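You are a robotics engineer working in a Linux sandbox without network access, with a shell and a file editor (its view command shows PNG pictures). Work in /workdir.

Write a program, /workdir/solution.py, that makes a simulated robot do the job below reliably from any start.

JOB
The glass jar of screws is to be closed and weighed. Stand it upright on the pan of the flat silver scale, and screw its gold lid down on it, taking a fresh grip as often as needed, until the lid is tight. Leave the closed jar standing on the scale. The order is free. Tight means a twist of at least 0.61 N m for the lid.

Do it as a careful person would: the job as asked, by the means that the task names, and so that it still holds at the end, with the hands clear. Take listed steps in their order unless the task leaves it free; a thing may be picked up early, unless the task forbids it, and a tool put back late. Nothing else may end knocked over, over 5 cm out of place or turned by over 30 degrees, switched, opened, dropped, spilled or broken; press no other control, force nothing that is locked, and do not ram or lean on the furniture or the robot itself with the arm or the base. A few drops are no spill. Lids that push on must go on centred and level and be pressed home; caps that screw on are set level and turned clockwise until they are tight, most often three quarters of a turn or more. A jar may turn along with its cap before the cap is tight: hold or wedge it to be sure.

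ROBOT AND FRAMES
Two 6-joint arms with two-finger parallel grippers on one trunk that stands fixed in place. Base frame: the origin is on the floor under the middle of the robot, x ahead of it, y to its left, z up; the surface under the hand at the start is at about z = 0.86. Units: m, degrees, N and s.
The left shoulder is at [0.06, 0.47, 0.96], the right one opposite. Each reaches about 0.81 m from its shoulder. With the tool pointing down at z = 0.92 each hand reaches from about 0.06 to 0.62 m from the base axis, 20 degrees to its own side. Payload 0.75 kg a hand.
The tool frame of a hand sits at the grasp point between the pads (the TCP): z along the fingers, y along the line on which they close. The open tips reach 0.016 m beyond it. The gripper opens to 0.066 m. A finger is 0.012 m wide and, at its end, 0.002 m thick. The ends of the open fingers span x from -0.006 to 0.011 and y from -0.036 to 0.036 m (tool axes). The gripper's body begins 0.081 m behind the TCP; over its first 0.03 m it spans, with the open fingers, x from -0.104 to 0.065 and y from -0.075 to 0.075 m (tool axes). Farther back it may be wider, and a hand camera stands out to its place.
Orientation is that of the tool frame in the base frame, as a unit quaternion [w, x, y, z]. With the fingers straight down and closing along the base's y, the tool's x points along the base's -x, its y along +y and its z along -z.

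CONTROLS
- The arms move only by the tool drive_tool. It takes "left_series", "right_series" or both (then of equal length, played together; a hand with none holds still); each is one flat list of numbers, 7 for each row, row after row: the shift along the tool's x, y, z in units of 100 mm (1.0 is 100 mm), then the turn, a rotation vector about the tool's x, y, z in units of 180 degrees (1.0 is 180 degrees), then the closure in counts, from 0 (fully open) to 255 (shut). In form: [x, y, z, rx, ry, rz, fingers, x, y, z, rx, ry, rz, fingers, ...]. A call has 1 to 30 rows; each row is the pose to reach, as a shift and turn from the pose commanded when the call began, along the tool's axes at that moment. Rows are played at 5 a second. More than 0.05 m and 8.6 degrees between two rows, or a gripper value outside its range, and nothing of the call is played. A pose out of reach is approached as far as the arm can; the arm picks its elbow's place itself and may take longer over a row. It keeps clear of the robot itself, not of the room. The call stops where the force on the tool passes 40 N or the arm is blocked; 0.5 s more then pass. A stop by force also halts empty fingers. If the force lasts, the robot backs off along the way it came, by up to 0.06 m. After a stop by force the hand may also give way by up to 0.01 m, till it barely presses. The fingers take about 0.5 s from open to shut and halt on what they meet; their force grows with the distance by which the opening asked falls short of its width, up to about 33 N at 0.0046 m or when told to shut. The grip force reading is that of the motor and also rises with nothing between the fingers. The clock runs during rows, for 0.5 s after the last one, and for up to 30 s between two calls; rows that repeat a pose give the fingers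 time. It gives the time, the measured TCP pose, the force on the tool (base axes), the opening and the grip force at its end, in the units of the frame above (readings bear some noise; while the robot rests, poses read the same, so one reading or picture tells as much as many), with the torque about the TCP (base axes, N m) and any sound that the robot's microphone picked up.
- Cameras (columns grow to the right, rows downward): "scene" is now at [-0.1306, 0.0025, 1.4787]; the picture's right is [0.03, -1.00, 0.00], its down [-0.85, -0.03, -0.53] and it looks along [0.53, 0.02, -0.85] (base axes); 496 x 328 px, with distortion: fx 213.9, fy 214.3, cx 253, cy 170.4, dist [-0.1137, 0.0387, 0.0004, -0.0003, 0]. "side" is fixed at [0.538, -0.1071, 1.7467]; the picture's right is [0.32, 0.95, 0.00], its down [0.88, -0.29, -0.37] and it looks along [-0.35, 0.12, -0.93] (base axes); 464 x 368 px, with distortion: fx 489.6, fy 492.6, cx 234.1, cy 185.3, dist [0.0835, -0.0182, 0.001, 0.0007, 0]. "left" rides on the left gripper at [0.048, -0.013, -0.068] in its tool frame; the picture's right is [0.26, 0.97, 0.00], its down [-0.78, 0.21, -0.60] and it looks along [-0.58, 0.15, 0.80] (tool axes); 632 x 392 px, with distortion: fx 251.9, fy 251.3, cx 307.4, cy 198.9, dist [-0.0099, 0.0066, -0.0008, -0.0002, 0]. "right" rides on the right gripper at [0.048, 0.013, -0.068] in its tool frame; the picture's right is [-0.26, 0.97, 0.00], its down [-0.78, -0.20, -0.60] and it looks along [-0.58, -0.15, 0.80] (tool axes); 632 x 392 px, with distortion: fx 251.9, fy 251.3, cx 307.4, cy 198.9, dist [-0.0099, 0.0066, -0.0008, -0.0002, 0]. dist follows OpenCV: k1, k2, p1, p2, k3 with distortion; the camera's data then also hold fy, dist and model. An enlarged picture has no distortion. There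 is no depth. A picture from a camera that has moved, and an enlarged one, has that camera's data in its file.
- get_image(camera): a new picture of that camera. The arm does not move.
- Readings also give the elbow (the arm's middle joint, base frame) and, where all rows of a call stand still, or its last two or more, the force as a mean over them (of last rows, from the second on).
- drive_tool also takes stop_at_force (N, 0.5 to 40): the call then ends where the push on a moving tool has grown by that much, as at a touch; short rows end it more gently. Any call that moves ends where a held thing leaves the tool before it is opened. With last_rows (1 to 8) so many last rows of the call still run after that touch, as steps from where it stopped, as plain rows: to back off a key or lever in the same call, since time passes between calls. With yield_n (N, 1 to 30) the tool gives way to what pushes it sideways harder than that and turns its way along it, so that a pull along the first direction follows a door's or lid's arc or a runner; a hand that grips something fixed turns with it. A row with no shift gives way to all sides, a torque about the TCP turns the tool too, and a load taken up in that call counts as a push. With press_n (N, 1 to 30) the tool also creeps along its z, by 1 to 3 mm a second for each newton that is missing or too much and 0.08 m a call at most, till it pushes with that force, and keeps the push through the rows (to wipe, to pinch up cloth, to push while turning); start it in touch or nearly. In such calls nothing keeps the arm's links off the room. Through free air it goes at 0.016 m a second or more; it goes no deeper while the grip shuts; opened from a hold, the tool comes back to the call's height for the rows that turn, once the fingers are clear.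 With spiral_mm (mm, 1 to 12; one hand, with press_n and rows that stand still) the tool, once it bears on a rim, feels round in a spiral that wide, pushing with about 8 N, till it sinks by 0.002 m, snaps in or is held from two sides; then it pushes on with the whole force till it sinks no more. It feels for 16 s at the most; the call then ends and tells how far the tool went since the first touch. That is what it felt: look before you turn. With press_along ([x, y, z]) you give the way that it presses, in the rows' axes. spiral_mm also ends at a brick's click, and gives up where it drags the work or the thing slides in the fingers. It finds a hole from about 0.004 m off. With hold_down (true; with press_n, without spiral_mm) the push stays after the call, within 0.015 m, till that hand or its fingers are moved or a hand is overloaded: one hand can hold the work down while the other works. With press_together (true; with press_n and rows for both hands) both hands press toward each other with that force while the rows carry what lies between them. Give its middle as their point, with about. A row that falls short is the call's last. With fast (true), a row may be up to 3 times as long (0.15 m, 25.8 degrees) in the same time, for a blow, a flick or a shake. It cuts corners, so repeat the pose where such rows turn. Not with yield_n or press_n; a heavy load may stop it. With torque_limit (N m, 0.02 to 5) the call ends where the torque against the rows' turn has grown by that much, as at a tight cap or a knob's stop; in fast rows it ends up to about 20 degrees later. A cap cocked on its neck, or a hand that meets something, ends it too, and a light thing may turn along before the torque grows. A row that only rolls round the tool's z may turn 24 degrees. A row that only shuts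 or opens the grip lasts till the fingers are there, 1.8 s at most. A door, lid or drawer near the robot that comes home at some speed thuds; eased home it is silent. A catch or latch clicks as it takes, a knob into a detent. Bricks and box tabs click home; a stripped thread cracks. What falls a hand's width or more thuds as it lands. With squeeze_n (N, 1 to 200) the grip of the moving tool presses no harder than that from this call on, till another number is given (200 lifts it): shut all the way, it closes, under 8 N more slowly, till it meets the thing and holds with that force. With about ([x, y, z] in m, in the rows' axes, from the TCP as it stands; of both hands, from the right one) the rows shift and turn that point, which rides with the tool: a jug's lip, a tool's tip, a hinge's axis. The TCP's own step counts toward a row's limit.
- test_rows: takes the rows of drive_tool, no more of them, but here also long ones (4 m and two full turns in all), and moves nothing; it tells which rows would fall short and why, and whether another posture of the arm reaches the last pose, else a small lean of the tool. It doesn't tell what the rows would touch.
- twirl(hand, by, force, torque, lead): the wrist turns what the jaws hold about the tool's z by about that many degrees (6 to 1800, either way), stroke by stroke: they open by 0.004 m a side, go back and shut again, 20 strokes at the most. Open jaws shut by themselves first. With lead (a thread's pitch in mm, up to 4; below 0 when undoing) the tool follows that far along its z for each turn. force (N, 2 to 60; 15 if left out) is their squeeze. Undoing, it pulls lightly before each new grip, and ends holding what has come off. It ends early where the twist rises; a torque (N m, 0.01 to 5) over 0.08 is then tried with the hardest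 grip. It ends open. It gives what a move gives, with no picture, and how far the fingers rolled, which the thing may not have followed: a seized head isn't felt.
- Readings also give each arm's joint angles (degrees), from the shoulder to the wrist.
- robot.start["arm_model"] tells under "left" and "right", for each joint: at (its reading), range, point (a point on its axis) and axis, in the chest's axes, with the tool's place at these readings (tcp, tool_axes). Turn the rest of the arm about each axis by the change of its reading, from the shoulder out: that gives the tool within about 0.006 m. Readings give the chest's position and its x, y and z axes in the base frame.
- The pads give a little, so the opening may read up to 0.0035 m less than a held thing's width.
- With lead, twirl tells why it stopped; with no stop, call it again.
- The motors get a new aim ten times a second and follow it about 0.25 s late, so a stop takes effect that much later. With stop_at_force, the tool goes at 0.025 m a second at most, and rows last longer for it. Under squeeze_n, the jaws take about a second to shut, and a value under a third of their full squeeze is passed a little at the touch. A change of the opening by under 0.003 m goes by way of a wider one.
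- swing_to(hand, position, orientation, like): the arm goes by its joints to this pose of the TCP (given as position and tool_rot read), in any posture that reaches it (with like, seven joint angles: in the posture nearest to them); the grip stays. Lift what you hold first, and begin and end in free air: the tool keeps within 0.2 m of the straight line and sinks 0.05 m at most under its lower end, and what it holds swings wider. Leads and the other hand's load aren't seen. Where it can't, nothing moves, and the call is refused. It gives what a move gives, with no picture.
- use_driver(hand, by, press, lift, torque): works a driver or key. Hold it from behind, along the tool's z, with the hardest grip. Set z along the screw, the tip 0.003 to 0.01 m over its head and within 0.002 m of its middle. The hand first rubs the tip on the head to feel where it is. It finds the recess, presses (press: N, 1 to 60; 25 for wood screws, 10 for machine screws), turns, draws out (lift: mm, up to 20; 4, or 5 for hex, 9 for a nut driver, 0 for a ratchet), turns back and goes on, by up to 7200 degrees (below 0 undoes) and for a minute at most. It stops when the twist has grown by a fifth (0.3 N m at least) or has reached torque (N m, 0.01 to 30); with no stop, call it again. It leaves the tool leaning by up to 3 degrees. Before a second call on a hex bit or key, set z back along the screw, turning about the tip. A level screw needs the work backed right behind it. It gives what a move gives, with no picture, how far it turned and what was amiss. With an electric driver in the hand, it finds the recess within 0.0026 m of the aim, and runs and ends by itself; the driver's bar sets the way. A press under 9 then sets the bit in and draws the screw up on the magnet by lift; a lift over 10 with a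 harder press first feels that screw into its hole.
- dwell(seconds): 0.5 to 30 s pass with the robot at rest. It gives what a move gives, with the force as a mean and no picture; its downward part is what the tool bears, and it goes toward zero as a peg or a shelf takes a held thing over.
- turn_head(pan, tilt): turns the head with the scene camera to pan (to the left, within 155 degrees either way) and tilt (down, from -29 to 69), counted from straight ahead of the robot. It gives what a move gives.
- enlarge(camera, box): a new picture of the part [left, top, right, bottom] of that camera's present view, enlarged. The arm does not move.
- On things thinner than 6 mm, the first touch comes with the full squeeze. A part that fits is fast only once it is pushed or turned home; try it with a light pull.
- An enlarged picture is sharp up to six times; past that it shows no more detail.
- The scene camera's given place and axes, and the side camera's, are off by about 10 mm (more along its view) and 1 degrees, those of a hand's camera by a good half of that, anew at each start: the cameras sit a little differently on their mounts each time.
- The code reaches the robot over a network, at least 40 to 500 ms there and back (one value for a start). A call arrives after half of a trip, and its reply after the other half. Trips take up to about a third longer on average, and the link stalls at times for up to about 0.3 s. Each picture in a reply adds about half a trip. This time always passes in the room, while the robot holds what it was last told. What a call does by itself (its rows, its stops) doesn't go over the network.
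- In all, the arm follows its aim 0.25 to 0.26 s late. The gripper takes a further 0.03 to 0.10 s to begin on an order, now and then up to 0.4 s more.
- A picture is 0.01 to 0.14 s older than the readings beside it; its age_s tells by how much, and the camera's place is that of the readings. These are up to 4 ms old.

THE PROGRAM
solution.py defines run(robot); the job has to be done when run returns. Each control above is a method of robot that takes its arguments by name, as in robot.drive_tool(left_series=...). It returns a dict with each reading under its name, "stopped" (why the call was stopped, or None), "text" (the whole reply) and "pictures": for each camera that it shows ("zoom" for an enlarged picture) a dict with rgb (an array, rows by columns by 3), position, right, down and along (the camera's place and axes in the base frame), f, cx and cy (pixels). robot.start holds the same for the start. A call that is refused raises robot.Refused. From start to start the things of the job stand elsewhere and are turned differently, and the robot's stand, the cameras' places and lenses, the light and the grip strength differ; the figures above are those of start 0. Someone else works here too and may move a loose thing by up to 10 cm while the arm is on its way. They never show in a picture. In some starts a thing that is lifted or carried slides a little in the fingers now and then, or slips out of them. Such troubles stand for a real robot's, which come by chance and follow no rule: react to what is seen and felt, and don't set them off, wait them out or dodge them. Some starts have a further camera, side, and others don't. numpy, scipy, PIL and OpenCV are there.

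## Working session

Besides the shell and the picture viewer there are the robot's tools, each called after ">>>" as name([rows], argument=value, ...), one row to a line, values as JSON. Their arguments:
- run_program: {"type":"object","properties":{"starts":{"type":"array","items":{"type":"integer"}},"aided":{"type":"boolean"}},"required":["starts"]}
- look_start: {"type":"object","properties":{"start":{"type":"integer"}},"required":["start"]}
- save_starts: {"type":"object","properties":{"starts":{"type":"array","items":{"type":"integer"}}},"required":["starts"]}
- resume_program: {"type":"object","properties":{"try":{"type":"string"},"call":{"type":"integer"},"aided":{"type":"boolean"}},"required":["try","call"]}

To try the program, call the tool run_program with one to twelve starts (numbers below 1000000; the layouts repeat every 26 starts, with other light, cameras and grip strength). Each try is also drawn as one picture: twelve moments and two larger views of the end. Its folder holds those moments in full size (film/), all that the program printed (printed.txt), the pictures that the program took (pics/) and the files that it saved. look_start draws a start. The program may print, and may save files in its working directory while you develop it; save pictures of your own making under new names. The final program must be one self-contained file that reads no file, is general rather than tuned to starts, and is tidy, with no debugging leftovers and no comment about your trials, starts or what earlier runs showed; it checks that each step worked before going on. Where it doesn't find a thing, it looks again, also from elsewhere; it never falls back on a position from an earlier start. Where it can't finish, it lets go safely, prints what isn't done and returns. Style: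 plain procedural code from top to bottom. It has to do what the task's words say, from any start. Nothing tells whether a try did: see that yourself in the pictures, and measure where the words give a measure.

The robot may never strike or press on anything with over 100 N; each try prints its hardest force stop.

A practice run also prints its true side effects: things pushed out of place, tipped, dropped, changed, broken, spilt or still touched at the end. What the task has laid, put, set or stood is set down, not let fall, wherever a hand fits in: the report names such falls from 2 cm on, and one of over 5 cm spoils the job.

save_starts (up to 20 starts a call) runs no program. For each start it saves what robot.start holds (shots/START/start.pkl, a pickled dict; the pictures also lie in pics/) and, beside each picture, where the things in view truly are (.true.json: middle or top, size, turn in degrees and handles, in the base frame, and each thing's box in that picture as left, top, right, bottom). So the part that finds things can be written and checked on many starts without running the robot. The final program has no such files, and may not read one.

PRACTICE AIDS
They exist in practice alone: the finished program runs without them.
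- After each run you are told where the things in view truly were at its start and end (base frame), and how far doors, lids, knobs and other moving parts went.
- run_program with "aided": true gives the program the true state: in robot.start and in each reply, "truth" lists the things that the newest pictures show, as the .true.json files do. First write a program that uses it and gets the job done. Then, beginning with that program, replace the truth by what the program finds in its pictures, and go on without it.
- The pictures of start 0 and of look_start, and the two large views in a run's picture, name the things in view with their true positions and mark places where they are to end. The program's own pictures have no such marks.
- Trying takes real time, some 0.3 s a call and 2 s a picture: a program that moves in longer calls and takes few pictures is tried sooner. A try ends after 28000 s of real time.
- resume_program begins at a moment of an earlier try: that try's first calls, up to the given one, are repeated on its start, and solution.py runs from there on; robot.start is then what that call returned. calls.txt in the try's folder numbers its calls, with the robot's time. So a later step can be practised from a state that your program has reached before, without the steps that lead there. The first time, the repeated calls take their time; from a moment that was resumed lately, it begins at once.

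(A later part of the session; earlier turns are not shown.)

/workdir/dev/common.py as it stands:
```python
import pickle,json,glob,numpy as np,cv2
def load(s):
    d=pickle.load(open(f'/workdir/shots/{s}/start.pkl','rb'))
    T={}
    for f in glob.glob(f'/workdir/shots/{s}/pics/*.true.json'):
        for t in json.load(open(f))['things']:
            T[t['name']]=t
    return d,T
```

View /workdir/dev/a.png

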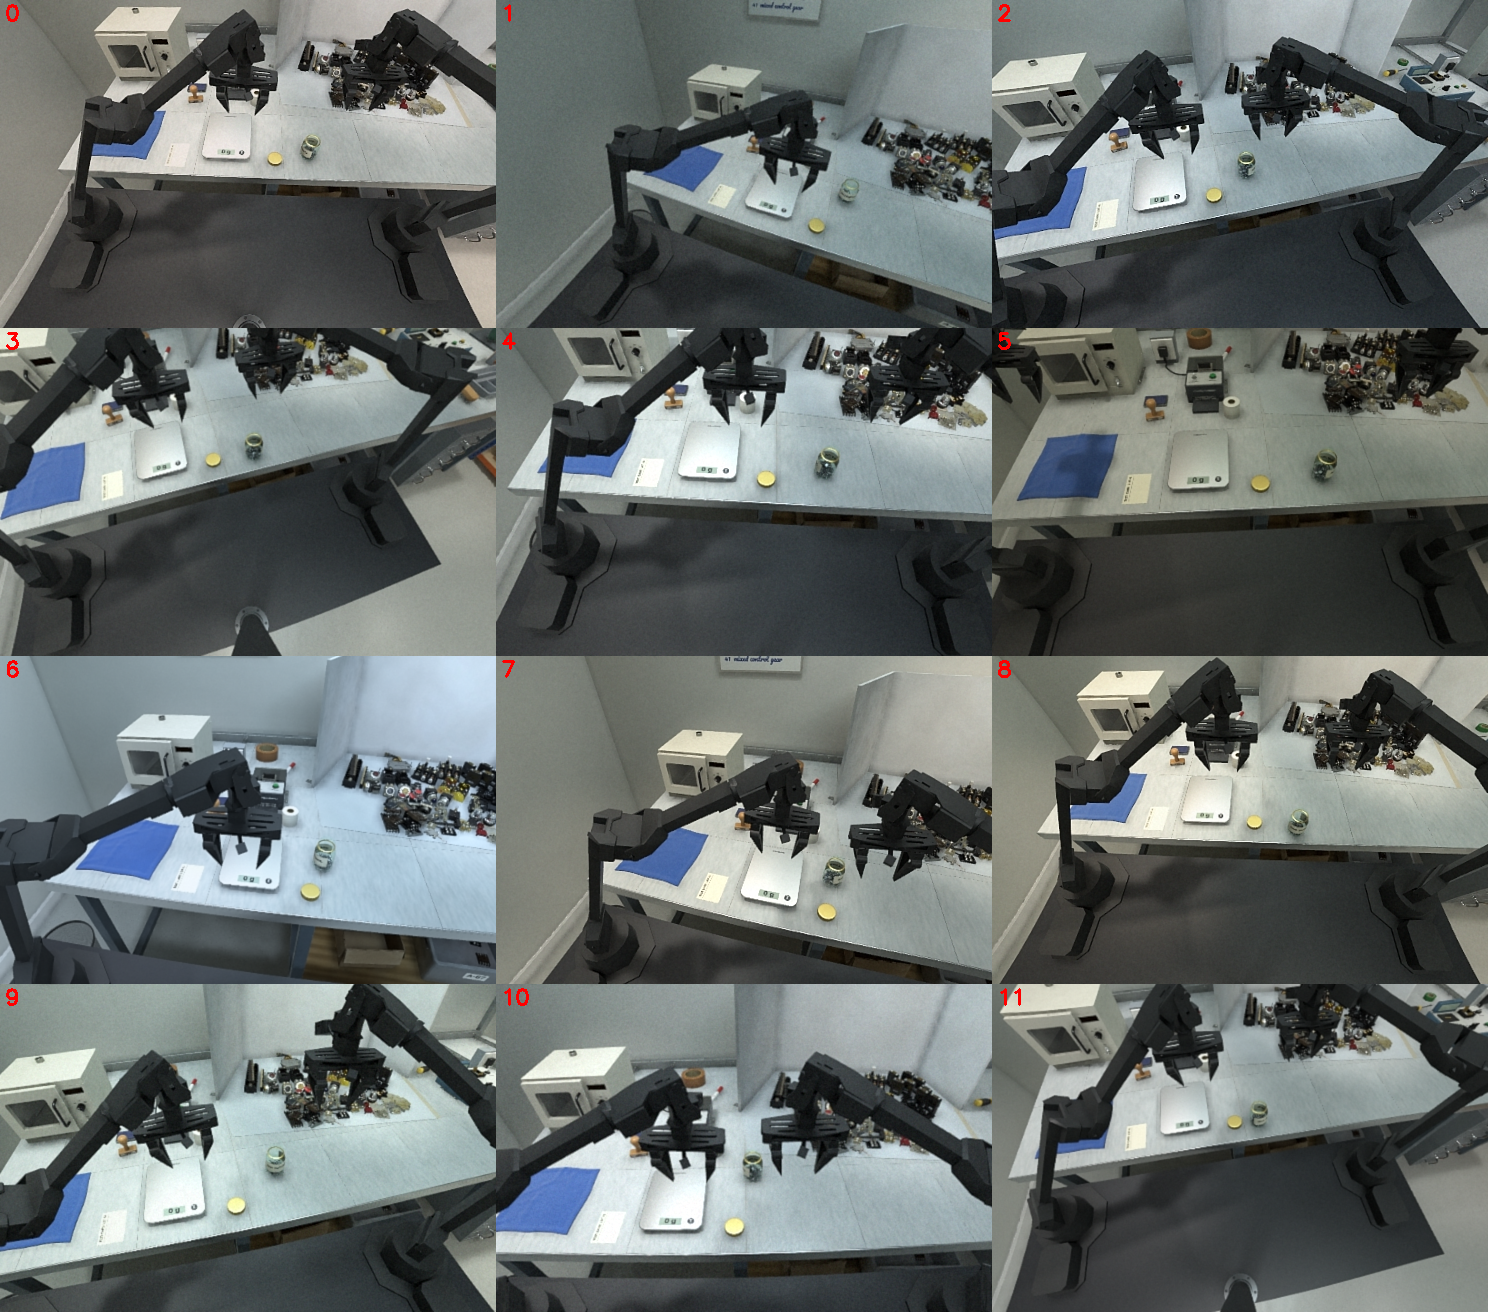

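```bash
cd /workdir; cat > solution.py <<'E'
import numpy as np, time, os
def run(robot):
    print(os.getcwd(), [a for a in dir(robot) if not a.startswith('_')])
    s=robot.start
    print(s.get('truth'))
    for cam,box in [('scene',[270,120,350,173]),('scene',[190,100,300,173]),('scene',[190,20,310,120]),('right',[340,20,480,130]),('left',[0,0,240,150]),('side',[110,215,240,315]),('side',[200,20,400,230]),('side',[0,170,200,360])]:
        r=robot.enlarge(camera=cam,box=box)
        print({k:(v if k!='rgb' else v.shape) for k,v in r['pictures']['zoom'].items()}, list(r))
    r=robot.drive_tool(right_series=[0,0,0,0,0,0,255]*3)
    print(r['text'], list(r['pictures']), list(r))
    r=robot.get_image(camera='right')
    print(r['text'], list(r))
    r=robot.test_rows(right_series=[0,3,0,0,0,0,255])
    print(r)
    r=robot.test_rows(right_series=[-5,0,0,0,0,0,255])
    print(r)
    r=robot.turn_head(pan=0,tilt=50)
    print(r['text'], list(r['pictures']))
E
```

```text
(no output)
```

>>> run_program(starts=[0], aided=true)

```text
start 0: the program ran to its end; ended at 8 s after 13 calls; force stops 0; side effects: none; picture: runs/003_start0/film.png
truly, at the start (base frame, m): screw jar middle [0.33, -0.19, 0.906], turned 150.0 degrees; kitchen scale pan top [0.418, 0.1, 0.878], turned -90.0 degrees; kitchen scale tare button middle [0.314, 0.045, 0.879], slid to -0.0 (shut 0.0, open 0.002); lid middle [0.3, -0.07, 0.867], turned -90.0 degrees; kitchen scale middle [0.4, 0.1, 0.869], turned -90.0 degrees; test card middle [0.31, 0.275, 0.86], turned 0.0 degrees; label roll middle [0.6, 0.0, 0.886], turned -90.0 degrees; short rail clamp middle [0.595, -0.403, 0.866], turned -81.0 degrees; relay socket middle [0.618, -0.355, 0.869], turned -89.0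 degrees; long rail clamp middle [0.593, -0.43, 0.866], turned -90.0 degrees; relay socket middle [0.637, -0.361, 0.885], turned -50.0 degrees; relay socket middle [0.632, -0.423, 0.885], turned -70.0 degrees; relay socket middle [0.667, -0.363, 0.897], turned -106.0 degrees; relay socket middle [0.63, -0.419, 0.869], turned -67.0 degrees; relay socket middle [0.644, -0.439, 0.899], turned 117.0 degrees; relay socket middle [0.668, -0.354, 0.869], turned -89.0 degrees
truly, at the end (base frame, m): screw jar middle [0.33, -0.19, 0.906], turned 150.0 degrees; kitchen scale pan top [0.418, 0.1, 0.878], turned -90.0 degrees; kitchen scale tare button middle [0.314, 0.045, 0.879], slid to -0.0 (shut 0.0, open 0.002); lid middle [0.3, -0.07, 0.867], turned -90.0 degrees; kitchen scale middle [0.4, 0.1, 0.869], turned -90.0 degrees; test card middle [0.31, 0.275, 0.86], turned 0.0 degrees; label roll middle [0.6, 0.0, 0.886], turned -90.0 degrees; relay socket middle [0.618, -0.355, 0.869], turned -89.0 degrees; long rail clamp middle [0.593, -0.43, 0.866], turned -90.0 degrees; relay socket middle [0.637, -0.361, 0.885], turned -50.0 degrees; relay socket middle [0.632, -0.423, 0.885], turned -70.0 degrees; relay socket middle [0.667, -0.363, 0.897], turned -106.0 degrees; relay socket middle [0.63, -0.419, 0.869], turned -67.0 degrees; grey terminal block with a red wire middle [0.594, -0.499, 0.864], turned -90.0 degrees; rubber stamp middle [0.6, 0.26, 0.899], turned -80.0 degrees
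truly, parts that move: kitchen scale tare button slides from 0 (shut) to 2 (open) mm: -0 at the start, -0 to -0 on the way, -0 at the end
entre': [0.4, 0.1, 0.869], 'size': [0.17, 0.22, 0.018], 'yaw': -90.0, 'tilt': 0, 'foot_top_z': [0.86, 0.878]}, {'name': 'test card', 'centre': [0.31, 0.275, 0.86], 'size': [0.1, 0.07, 0.0], 'yaw': 0.0, 'tilt': 0, 'foot_top_z': [0.86, 0.86]}, {'name': 'label roll', 'centre': [0.6, 0.0, 0.886], 'size': [0.054, 0.054, 0.052], 'yaw': -90.0, 'tilt': 0, 'foot_top_z': [0.86, 0.912]}, {'name': 'relay socket', 'centre': [0.618, -0.355, 0.869], 'size': [0.043, 0.05, 0.016], 'yaw': -89.0, 'tilt': 0, 'foot_top_z': [0.861, 0.877]}, {'name': 'long rail clamp', 'centre': [0.593, -0.43, 0.866], 'size': [0.057, 0.036, 0.01], 'yaw': -90.0, 'tilt': 0, 'foot_top_z': [0.861, 0.871]}, {'name': 'relay socket', 'centre': [0.637, -0.361, 0.885], 'size': [0.043, 0.05, 0.016], 'yaw': -50.0, 'tilt': 0, 'foot_top_z': [0.877, 0.893]}, {'name': 'relay socket', 'centre': [0.632, -0.423, 0.885], 'size': [0.043, 0.05, 0.016], 'yaw': -70.0, 'tilt': 0, 'foot_top_z': [0.877, 0.893]}, {'name': 'relay socket', 'centre': [0.667, -0.363, 0.897], 'size': [0.043, 0.05, 0.016], 'yaw': -106.0, 'tilt': 21, 'foot_top_z': [0.878, 0.916]}, {'name': 'relay socket', 'centre': [0.644, -0.439, 0.899], 'size': [0.043, 0.05, 0.016], 'yaw': 117.0, 'tilt': 164, 'foot_top_z': [0.885, 0.914]}, {'name': 'relay socket', 'centre': [0.668, -0.354, 0.869], 'size': [0.043, 0.05, 0.016], 'yaw': -89.0, 'tilt': 0, 'foot_top_z': [0.861, 0.877]}, {'name': 'grey terminal block with a red wire', 'centre': [0.594, -0.499, 0.864], 'size': [0.066, 0.066, 0.006], 'yaw': -90.0, 'tilt': 0, 'foot_top_z': [0.861, 0.867]}, {'name': 'rubber stamp', 'centre': [0.6, 0.26, 0.899], 'size': [0.062, 0.032, 0.078], 'yaw':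 -80.0, 'tilt': 0, 'foot_top_z': [0.86, 0.938], 'handles': [[0.6, 0.26, 0.921]]}], 'pictures': {}}
clock: 8.2
left_position: [0.2874, 0.0407, 1.1053]
left_tool_rot: [-0.003, 0.001, 1.0, 0.005]
left_force: [-0.2, 1.2, 0.8]
left_ft_torque: [0.17, 0.08, 0.02]
left_gripper_width: 0.0659
left_grasp_force: 0.1
left_joint angles: [62.1, 34.2, 0.0, 30.0, 0.1, 116.4, 61.9]
left_elbow: [0.162, 0.2772, 1.175]
right_position: [0.3194, -0.2701, 1.1057]
right_tool_rot: [-0.003, -0.002, 1.0, -0.002]
right_force: [-2.2, -1.2, -2.6]
right_ft_torque: [0.11, -0.32, 0.0]
right_gripper_width: 0.0
right_grasp_force: 26.2
right_joint angles: [37.6, -5.2, 0.0, 87.3, 0.0, 98.4, 37.4]
right_elbow: [0.0849, -0.4509, 1.264]
chest position: [-0.0, 0.0001, 0.96]
chest axes: [[1.0, 0.0, 0.0], [0.0, 1.0, 0.0], [0.0, 0.0, 1.0]]
head pan, tilt: [0.0, 50.0] []
```

```bash
cd /workdir; ls -R runs/003_start0; cat runs/003_start0/calls.txt; cut -c1-700 runs/003_start0/printed.txt | head -90
```

```text
runs/003_start0:
calls.txt
film
film.png
pics
printed.txt
solution.py

runs/003_start0/film:
00_0s.png
01_0s.png
02_0s.png
03_6s.png
04_6s.png
05_6s.png
06_6s.png
07_6s.png
08_6s.png
09_8s.png
10_8s.png
11_8s.png

runs/003_start0/pics:
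000_left.json
000_left.png
000_right.json
000_right.png
000_scene.json
000_scene.png
000_side.json
000_side.png
001_zoom.json
001_zoom.png
002_zoom.json
002_zoom.png
003_zoom.json
003_zoom.png
004_zoom.json
004_zoom.png
005_zoom.json
005_zoom.png
006_zoom.json
006_zoom.png
007_zoom.json
007_zoom.png
008_zoom.json
008_zoom.png
011_right.json
011_right.png
1 0.2 s enlarge
2 0.7 s enlarge
3 1.2 s enlarge
4 1.7 s enlarge
5 2.2 s enlarge
6 2.7 s enlarge
7 3.1 s enlarge
8 3.6 s enlarge
9 5.6 s drive_tool
10 5.9 s get_image
11 6.4 s test_rows
12 6.8 s test_rows
13 8.2 s turn_head
/workdir/runs/003_start0 ['Refused', 'start']
[{'name': 'screw jar', 'centre': [0.33, -0.19, 0.906], 'size': [0.06, 0.06, 0.093], 'yaw': 150.0, 'tilt': 0, 'foot_top_z': [0.86, 0.953]}, {'name': 'kitchen scale pan', 'top': [0.418, 0.1, 0.878], 'size': [0.146, 0.14], 'yaw': -90.0}, {'name': 'kitchen scale tare button', 'centre': [0.314, 0.045, 0.879], 'handles': [[0.314, 0.045, 0.881]], 'moves': 'slides', 'axis': [0.0, 0.0, -1.0], 'now': -0.0, 'shut_open': [0.0, 0.002]}, {'name': 'lid', 'centre': [0.3, -0.07, 0.867], 'size': [0.051, 0.051, 0.015], 'yaw': -90.0, 'tilt': 0, 'foot_top_z': [0.86, 0.875]}, {'name': 'kitchen scale', 'centre': [0.4, 0.1, 0.869], 'size': [0.17, 0.22, 0.018], 'yaw': -90.0, 'tilt': 0, 'foot_top_z': [0.86, 0.878]}, 
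{'position': array([-0.1305,  0.0025,  1.4787]), 'right': array([ 0.0338, -0.9994,  0.    ]), 'down': array([-0.8504, -0.0287, -0.5254]), 'along': array([ 0.5251,  0.0178, -0.8509]), 'f': 1273.8, 'cx': -100.4, 'cy': 308.4, 'age_s': 0.095, 'rgb': (324, 496, 3)} ['stopped', 'text', '5.96 times; it has an f, cx and cy of its own', 'truth', 'pictures']
{'position': array([-0.1305,  0.0025,  1.4787]), 'right': array([ 0.0338, -0.9994,  0.    ]), 'down': array([-0.8504, -0.0287, -0.5254]), 'along': array([ 0.5251,  0.0178, -0.8508]), 'f': 931.0, 'cx': 283.7, 'cy': 312.7, 'age_s': 0.106, 'rgb': (324, 496, 3)} ['stopped', 'text', '4.35 times; it has an f, cx and cy of its own', 'truth', 'pictures']
{'position': array([-0.1305,  0.0025,  1.4787]), 'right': array([ 0.0338, -0.9994,  0.    ]), 'down': array([-0.8504, -0.0287, -0.5254]), 'along': array([ 0.5251,  0.0177, -0.8508]), 'f': 637.4, 'cx': 257.3, 'cy': 475.1, 'age_s': 0.1, 'rgb': (324, 496, 3)} ['stopped', 'text', '2.98 times; it has an f, cx and cy of its own', 'truth', 'pictures']
{'position': array([ 0.2719, -0.2569,  1.1737]), 'right': array([ 0.2539,  0.9672, -0.0058]), 'down': array([ 0.7794, -0.2011,  0.5934]), 'along': array([ 0.5728, -0.1551, -0.8049]), 'f': 886.9, 'cx': -46.4, 'cy': 632.6, 'age_s': 0.108, 'rgb': (389, 632, 3)} ['stopped', 'text', '3.52 times; it has an f, cx and cy of its own', 'truth', 'pictures']
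{'position': array([0.2405, 0.0284, 1.1741]), 'right': array([-0.2538,  0.9673,  0.0093]), 'down': array([0.7787, 0.1985, 0.5952]), 'along': array([ 0.5738,  0.1583, -0.8035]), 'f': 649.4, 'cx': 798.6, 'cy': 514.8, 'age_s': 0.09, 'rgb': (389, 632, 3)} ['stopped', 'text', '2.58 times; it has an f, cx and cy of its own', 'truth', 'pictures']
{'position': array([ 0.538 , -0.1071,  1.7467]), 'right': array([0.3165, 0.9486, 0.    ]), 'down': array([ 0.8802, -0.2937, -0.3727]), 'along': array([-0.3536,  0.118 , -0.9279]), 'f': 1755.5, 'cx': 442.7, 'cy': -95.3, 'age_s': 0.1, 'rgb': (374, 464, 3)} ['stopped', 'text', '3.59 times; it has an f, cx and cy of its own', 'truth', 'pictures']
{'position': array([ 0.538 , -0.1071,  1.7467]), 'right': array([0.3165, 0.9486, 0.    ]), 'down': array([ 0.8802, -0.2937, -0.3727]), 'along': array([-0.3536,  0.118 , -0.9279]), 'f': 882.8, 'cx': 114.6, 'cy': 293.8, 'age_s': 0.107, 'rgb': (374, 464, 3)} ['stopped', 'text', '1.80 times; it has an f, cx and cy of its own', 'truth', 'pictures']
{'position': array([ 0.538 , -0.1071,  1.7467]), 'right': array([0.3165, 0.9486, 0.    ]), 'down': array([ 0.8802, -0.2937, -0.3727]), 'along': array([-0.3536,  0.118 , -0.9279]), 'f': 979.4, 'cx': 460.1, 'cy': 30.3, 'age_s': 0.111, 'rgb': (374, 464, 3)} ['stopped', 'text', '2.00 times; it has an f, cx and cy of its own', 'truth', 'pictures']
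clock: 5.6
left_position: [0.2873, 0.0408, 1.1056]
left_tool_rot: [-0.003, 0.001, 1.0, 0.004]
left_force: [0.0, 0.2, 0.5]
left_mean force: [-0.16, 0.2, 1.98]
left_ft_torque: [0.22, 0.08, 0.04]
left_gripper_width: 0.0659
left_grasp_force: 0.1
left_joint angles: [62.1, 34.2, 0.0, 30.0, 0.1, 116.5, 61.9]
left_elbow: [0.162, 0.2772, 1.175]
right_position: [0.3195, -0.2701, 1.1056]
right_tool_rot: [-0.003, -0.002, 1.0, -0.002]
right_force: [-1.6, -1.3, -3.3]
right_mean force: [-1.47, -1.47, -2.42]
right_ft_torque: [0.16, -0.36, -0.02]
right_gripper_width: 0.0
right_grasp_force: 25.7
right_joint angles: [37.6, -5.2, 0.0, 87.3, 0.0, 98.4, 37.4]
right_elbow: [0.0849, -0.4509, 1.264]
right joints allow a turn about the tool's z of: [130.0, -210.0]
chest position: [-0.0, 0.0001, 0.96]
chest axes: [[1.0, 0.0, 0.0], [0.0, 1.0, 0.0], [0.0, 0.0, 1.0]]
head pan, tilt: [1.9, 58.3] [] ['stopped', 'text', 'clock', 'left_position', 'left_tool_rot', 'left_force', 'left_mean force', 'left_ft_torque', 'left_gripper_width', 'left_grasp_force', 'left_joint angles', 'left_elbow', 'right_position', 'right_tool_rot', 'right_force', 'right_mean force', 'right_ft_torque', 'right_gripper_width', 'right_grasp_force', 'right_joint angles', 'right_elbow', "right joints allow a turn about the tool's z of", 'chest position', 'chest axes', 'head pan, tilt', 'truth', 'pictures']
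taken ['stopped', 'text', 'taken', 'truth', 'pictures']
{'stopped': None, 'text': 'right hand would fall short: row 1 (row 1: joint 5 at its end (1 is at the shoulder); short by 0.078 m and 0.0 degrees; no clear posture reaches the last pose from here)', 'right hand would fall short': 'row 1 (row 1: joint 5 at its end (1 is at the shoulder); short by 0.078 m and 0.0 degrees; no clear posture reaches the last pose from here)', 'truth': [{'name': 'screw jar', 'centre': [0.33, -0.19, 0.906], 'size': [0.06, 0.06, 0.093], 'yaw': 150.0, 'tilt': 0, 'foot_top_z': [0.86, 0.953]}, {'name': 'kitchen scale pan', 'top': [0.418, 0.1, 0.878], 'size': [0.146, 0.14], 'yaw': -90.0}, {'name': 'kitchen scale tare button', 'centre': [0.314, 0.045, 0.879], 'handles': 
{'stopped': None, 'text': 'right hand would fall short: row 1 (row 1: joint 5 at its end (1 is at the shoulder); short by 0.306 m and 0.0 degrees; no clear posture reaches the last pose from here)', 'right hand would fall short': 'row 1 (row 1: joint 5 at its end (1 is at the shoulder); short by 0.306 m and 0.0 degrees; no clear posture reaches the last pose from here)', 'truth': [{'name': 'screw jar', 'centre': [0.33, -0.19, 0.906], 'size': [0.06, 0.06, 0.093], 'yaw': 150.0, 'tilt': 0, 'foot_top_z': [0.86, 0.953]}, {'name': 'kitchen scale pan', 'top': [0.418, 0.1, 0.878], 'size': [0.146, 0.14], 'yaw': -90.0}, {'name': 'kitchen scale tare button', 'centre': [0.314, 0.045, 0.879], 'handles': 
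clock: 8.2
left_position: [0.2874, 0.0407, 1.1053]
left_tool_rot: [-0.003, 0.001, 1.0, 0.005]
left_force: [-0.2, 1.2, 0.8]
left_ft_torque: [0.17, 0.08, 0.02]
left_gripper_width: 0.0659
left_grasp_force: 0.1
left_joint angles: [62.1, 34.2, 0.0, 30.0, 0.1, 116.4, 61.9]
left_elbow: [0.162, 0.2772, 1.175]
right_position: [0.3194, -0.2701, 1.1057]
right_tool_rot: [-0.003, -0.002, 1.0, -0.002]
right_force: [-2.2, -1.2, -2.6]
right_ft_torque: [0.11, -0.32, 0.0]
right_gripper_width: 0.0
right_grasp_force: 26.2
right_joint angles: [37.6, -5.2, 0.0, 87.3, 0.0, 98.4, 37.4]
right_elbow: [0.0849, -0.4509, 1.264]
chest position: [-0.0, 0.0001, 0.96]
chest axes: [[1.0, 0.0, 0.0], [0.0, 1.0, 0.0], [0.0, 0.0, 1.0]]
head pan, tilt: [0.0, 50.0] []
```

```bash
cd /workdir; cat > dev/mont.py <<'E'
import sys,cv2,numpy as np,os
def mont(files,cols=3,w=496,h=None,out='/workdir/dev/a.png',label=True):
    ims=[]
    for f in files:
        im=cv2.imread(f) if isinstance(f,str) else f
        hh=h or int(w*0.66)
        s=min(w/im.shape[1],hh/im.shape[0])
        im=cv2.resize(im,(int(im.shape[1]*s),int(im.shape[0]*s)),interpolation=cv2.INTER_AREA if s<1 else cv2.INTER_CUBIC)
        c=np.zeros((hh,w,3),np.uint8); c[:im.shape[0],:im.shape[1]]=im
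        if isinstance(f,str) and label:
            p=f.split('/'); cv2.putText(c,(p[-3][4:] if len(p)>2 else '')+' '+p[-1][:-4],(3,14),0,0.45,(0,0,255),1)
        ims.append(c)
    while len(ims)%cols: ims.append(np.zeros_like(ims[0]))
    cv2.imwrite(out,np.vstack([np.hstack(ims[i:i+cols]) for i in range(0,len(ims),cols)]))
if __name__=='__main__':
    mont(sys.argv[3:],int(sys.argv[1]),int(sys.argv[2]))
E
python3 dev/mont.py 3 520 runs/003_start0/pics/00[1-8]_zoom.png runs/003_start0/pics/011_right.png
```

```text
(no output)
```

View /workdir/dev/a.png

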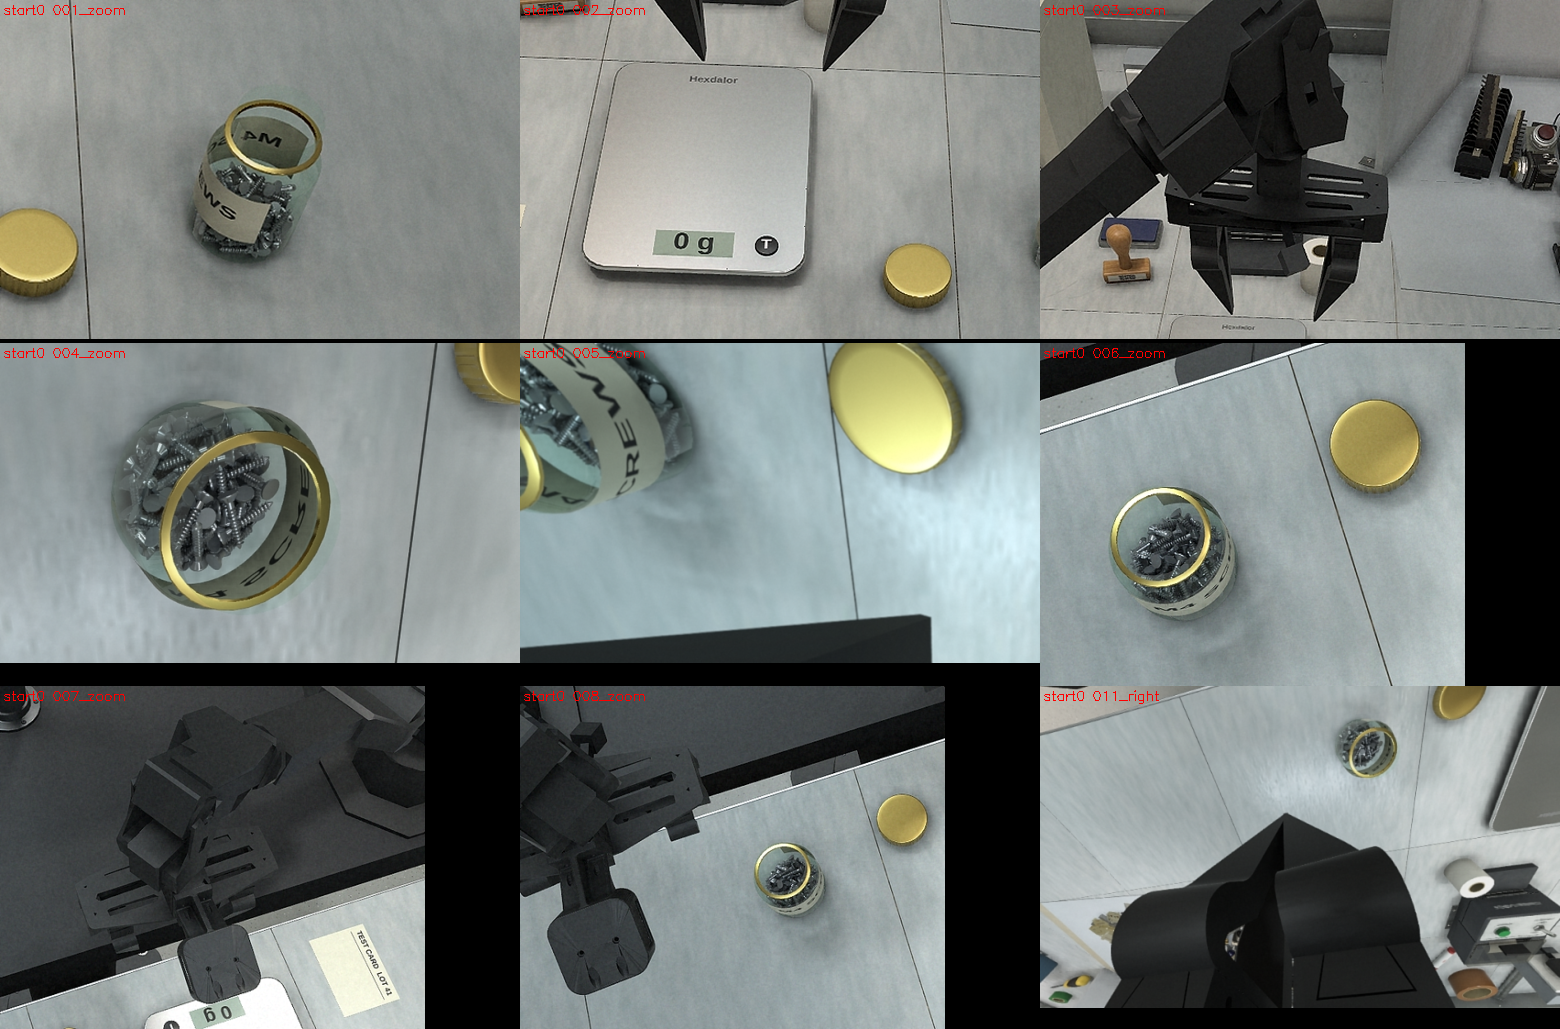

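```bash
cd /workdir; python3 dev/mont.py 3 520 shots/{1,2,3,5,6,7}/pics/000_right.png shots/{1,2,3,6,7,8}/pics/000_left.png; cd dev; python3 -c "
from common import *
from scipy.spatial.transform import Rotation as Ro
np.set_printoptions(precision=4,suppress=True,linewidth=200)
for s in range(0,40,4):
    d,T=load(s)
    for h in ['right']:
        p=d['pictures'][h]; q=d[h+'_tool_rot']; R=Ro.from_quat(q[1:]+q[:1]).as_matrix()
        print(s,h,R.T@(p['position']-d[h+'_position']),R.T@p['along'],R.T@p['right'],p['cx'],p['cy'],p['dist'], d['pictures']['scene']['position'],d['pictures']['side']['position'])
"
```

```text
0 right [ 0.0479  0.0131 -0.068 ] [-0.5766 -0.1523  0.8028] [-0.2558  0.9667 -0.0003] 307.4 198.9 [-0.0099  0.0066 -0.0008 -0.0002  0.    ] [-0.1306  0.0025  1.4787] [ 0.538  -0.1071  1.7467]
4 right [ 0.0471  0.0122 -0.0678] [-0.5761 -0.1541  0.8027] [-0.2578  0.9662  0.0005] 307.4 198.9 [-0.0099  0.0066 -0.0008 -0.0002  0.    ] [-0.132   0.0022  1.4773] [ 0.3545 -0.0668  1.8106]
8 right [ 0.047   0.0127 -0.0659] [-0.5786 -0.1555  0.8006] [-0.2573  0.9663  0.0019] 307.4 198.9 [-0.0099  0.0066 -0.0008 -0.0002  0.    ] [-0.1287  0.0026  1.4807] [ 0.3642 -0.0254  2.157 ]
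12 right [ 0.0486  0.0138 -0.0666] [-0.5758 -0.154   0.8029] [-0.2573  0.9664  0.001 ] 307.4 198.9 [-0.0099  0.0066 -0.0008 -0.0002  0.    ] [-0.1216  0.014   1.4904] [0.4813 0.0779 1.7489]
16 right [ 0.0481  0.0122 -0.0675] [-0.5774 -0.149   0.8028] [-0.2543  0.9671 -0.0036] 307.4 198.9 [-0.0099  0.0066 -0.0008 -0.0002  0.    ] [-0.1081 -0.006   1.5121] [ 0.5279 -0.034   1.7747]
20 right [ 0.0476  0.0134 -0.0677] [-0.5784 -0.1523  0.8014] [-0.256   0.9667 -0.0009] 307.4 198.9 [-0.0099  0.0066 -0.0008 -0.0002  0.    ] [-0.1392  0.0131  1.4719] [-0.0228  0.1434  1.8402]
24 right [ 0.0472  0.0123 -0.0678] [-0.5771 -0.1516  0.8024] [-0.2551  0.9669 -0.0008] 307.4 198.9 [-0.0099  0.0066 -0.0008 -0.0002  0.    ] [-0.1294  0.0094  1.4803] [-0.0127 -0.1512  1.8644]
28 right [ 0.047   0.0128 -0.0678] [-0.5763 -0.1529  0.8028] [-0.2542  0.9671  0.0017] 307.4 198.9 [-0.0099  0.0066 -0.0008 -0.0002  0.    ] [-0.1179  0.0128  1.4952] [0.077  0.1839 1.7451]
32 right [ 0.0472  0.0135 -0.0678] [-0.5758 -0.1545  0.8028] [-0.2578  0.9662  0.001 ] 307.4 198.9 [-0.0099  0.0066 -0.0008 -0.0002  0.    ] [-0.108  -0.0248  1.5196] [0.3019 0.033  1.7826]
36 right [ 0.0473  0.0128 -0.0678] [-0.5762 -0.1538  0.8027] [-0.2569  0.9664  0.0007] 307.4 198.9 [-0.0099  0.0066 -0.0008 -0.0002  0.    ] [-0.1317 -0.0112  1.4783] [0.671  0.2399 2.0706]
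```

View /workdir/dev/a.png

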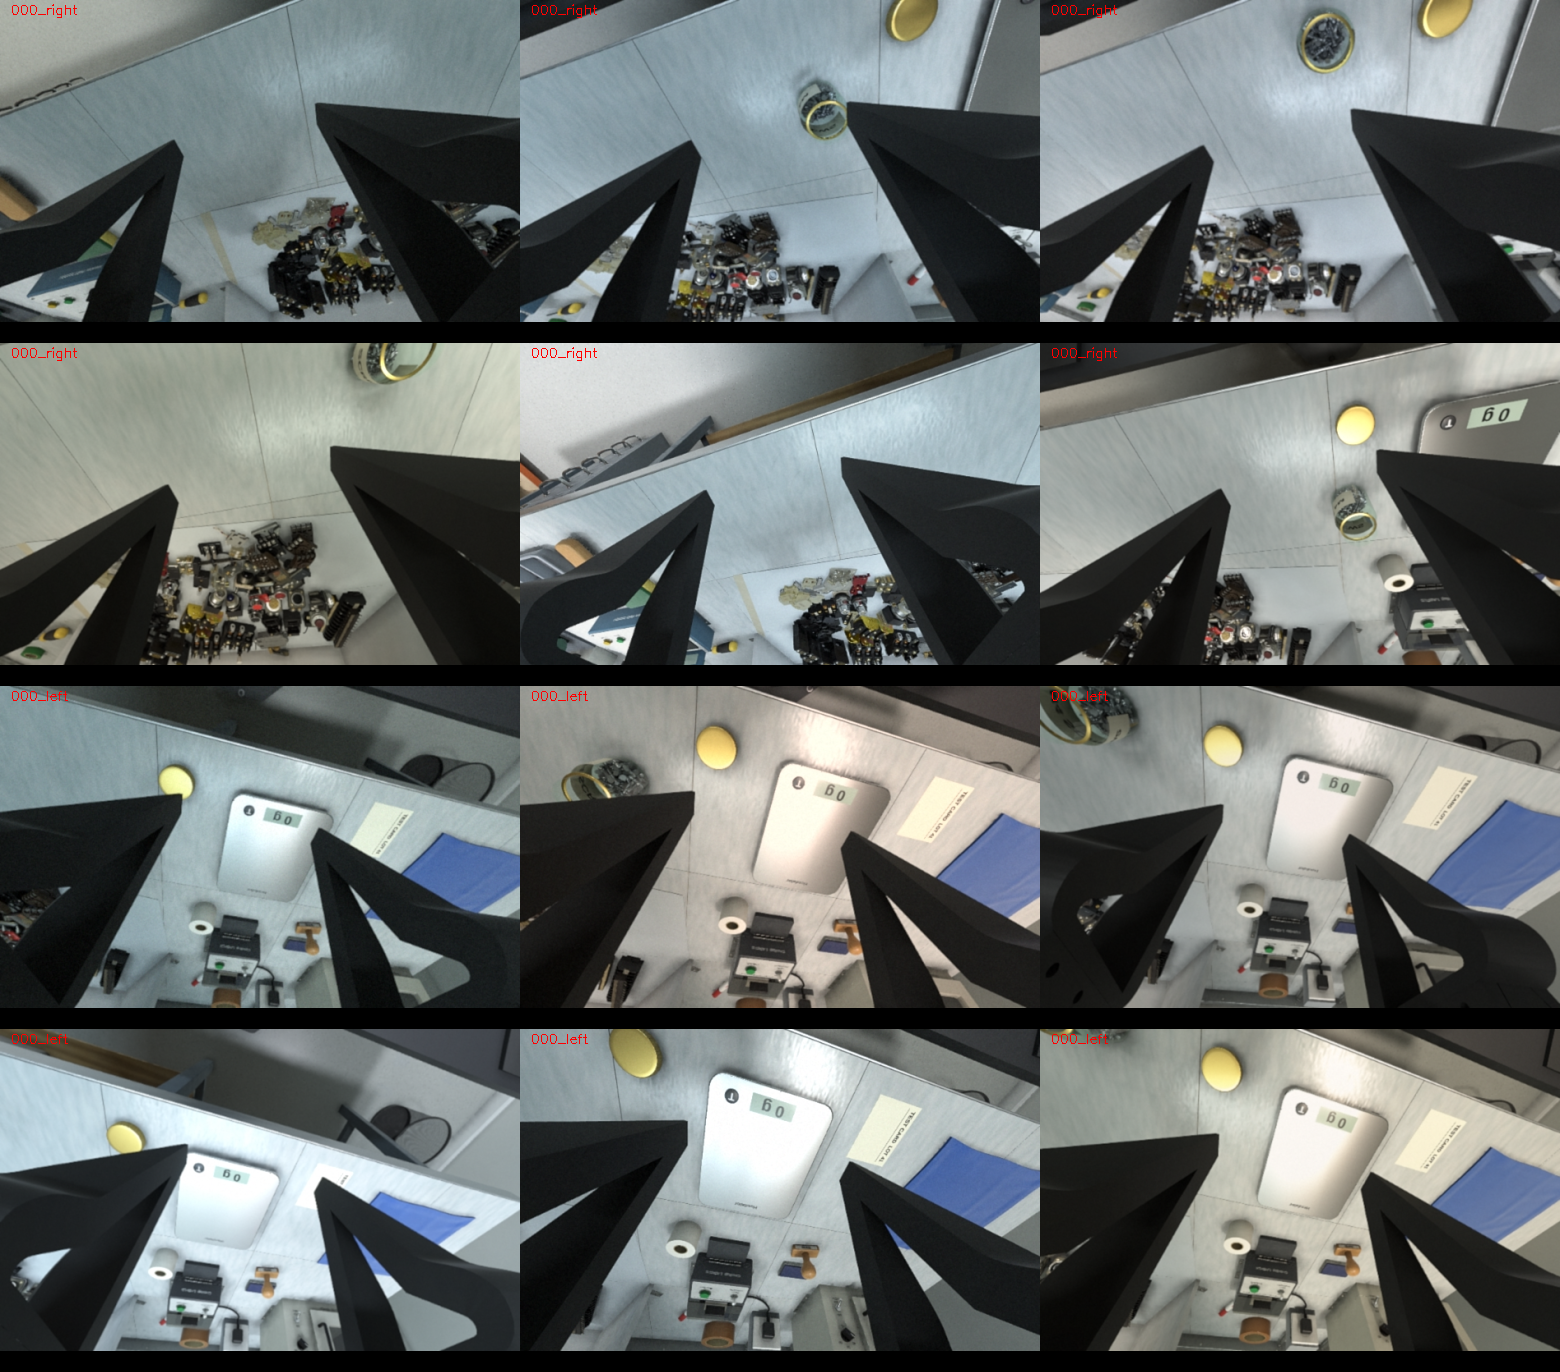

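```bash
cd /workdir; cat > dev/lib0.py <<'E'
import numpy as np, cv2, pickle
from scipy.spatial.transform import Rotation as Ro
np.set_printoptions(precision=4,suppress=True,linewidth=200)
class Log:
    def __init__(s,robot):
        s.r=robot; s.start=robot.start; s.Refused=robot.Refused; s.log=[('start',{},robot.start)]; s.now=dict(robot.start); s.T={}; s._t(robot.start); s.grip={'left':0,'right':0}
    def _t(s,r):
        for t in r.get('truth',[]) or []: s.T[t['name']]=t
    def __getattr__(s,n):
        def f(**k):
            r=getattr(s.r,n)(**k); s.log.append((n,k,r)); s._t(r)
            if 'clock' in r: s.now=r
            return r
        return f
    def save(s): pickle.dump(s.log,open('log.pkl','wb'))
def pose(r,h):
    q=r[h+'_tool_rot']; return np.array(r[h+'_position']),Ro.from_quat(list(q[1:])+[q[0]]).as_matrix()
def rv(R): return Ro.from_matrix(R).as_rotvec()
def rot(v): return Ro.from_rotvec(v).as_matrix()
def Rz(a): return rot([0,0,np.radians(a)])
def Ry(a): return rot([0,np.radians(a),0])
DOWN=np.diag([-1.,1,-1])
def ori(yaw,pitch=90): return Rz(yaw)@Ry(pitch-90)@DOWN
def rows(R,h,p,Rt,step=0.03,astep=7,hold=0):
    p0,R0=pose(R.now,h)
    d=R0.T@(np.array(p)-p0); w=rv(R0.T@Rt)
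    n=max(1,int(np.ceil(max(np.linalg.norm(d)/step,np.degrees(np.linalg.norm(w))/astep))))
    n=min(n,30-hold)
    out=[]
    for i in list(range(1,n+1))+[n]*hold: out+=list(d*i/n*10)+list(w*i/n/np.pi)+[R.grip[h]]
    return [float(x) for x in out]
def go(R,h,p,Rt,it=1,step=0.03,hold=0,**k):
    for i in range(it):
        r=R.drive_tool(**{h+'_series':rows(R,h,p,Rt,step,hold=hold)},**k)
        p1,R1=pose(r,h)
        print(len(R.log)-1,h,'t',r['clock'],'err mm',(p1-p)*1000,'deg',np.degrees(rv(R1@Rt.T)).round(2),'F',r[h+'_force'],'M',r[h+'_ft_torque'],'w',r[h+'_gripper_width'],'q',r[h+'_joint angles'],r['stopped'])
        if r['stopped']: break
    return r
def grip(R,h,c,**k):
    R.grip[h]=c
    r=R.drive_tool(**{h+'_series':[0,0,0,0,0,0,c]},**k)
    print(len(R.log)-1,h,'grip',c,r[h+'_gripper_width'],r[h+'_grasp_force'],r['stopped'],pose(r,h)[0])
    return r
def tr(R):
    for n in ['screw jar','lid']:
        t=R.T.get(n); 
        if t: print('   ',n,{k:v for k,v in t.items() if k not in('name','size','box')})
SH={'left':np.array([.06,.47]),'right':np.array([.06,-.47])}
def az(h,p): d=np.array(p[:2])-SH[h]; return np.degrees(np.arctan2(d[1],d[0]))
E
cat > solution.py <<'E'
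import sys; sys.path.insert(0,'/workdir/dev')
from lib0 import *
def run(robot):
    R=Log(robot)
    try: main(R)
    finally: R.save()
def main(R):
    go(R,'left',[0.28,0.35,1.1],ori(-30),2)
    go(R,'right',[0.30,-0.4,1.1],ori(20),2)
    R.turn_head(pan=0,tilt=50); R.get_image(camera='scene')
    sc=np.array(R.T['kitchen scale']['centre']); lid=np.array(R.T['lid']['centre']); jar=np.array(R.T['screw jar']['centre'])
    for yaw in [90,45,0,-45,45]:
        go(R,'right',[lid[0]+0.03,lid[1],1.03],ori(yaw),3); R.get_image(camera='right')
    for c in [60,120,180,0]:
        grip(R,'right',c); R.get_image(camera='right')
    for z in [0.96,0.92]:
        go(R,'right',[lid[0],lid[1],z],ori(60),3); R.get_image(camera='right')
    p=np.array([lid[0],lid[1],0.92])
    for d in [[1,0,0]]*4+[[-1,0,0]]*6+[[0,1,0]]*4+[[0,-1,0]]*6+[[0,0,-1]]*6+[[0,0,1]]*6:
        p0,R0=pose(R.now,'right'); r=R.drive_tool(right_series=list(np.array(d)*0.02)+[0,0,0,0]); p1,R1=pose(r,'right')
        print(d,R0.T@(p1-p0)*1000,np.degrees(rv(R0.T@R1)),r['right_force'])
    go(R,'right',[lid[0],lid[1],1.03],ori(60))
    for yaw in [90,45,0,-45,-90,-135]:
        go(R,'right',[jar[0],jar[1],1.0],ori(yaw),2); R.get_image(camera='right')
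    go(R,'right',[0.30,-0.4,1.1],ori(20),1)
    a=az('left',jar); u=Rz(a)[:,0]
    for back,z in [(0.25,1.05),(0.2,1.0),(0.12,0.96),(0.08,0.94)]:
        go(R,'left',np.r_[jar[:2],z]-u*back,ori(a,20),3); R.get_image(camera='left')
    R.get_image(camera='side');R.get_image(camera='scene')
E
```

```text
(no output)
```

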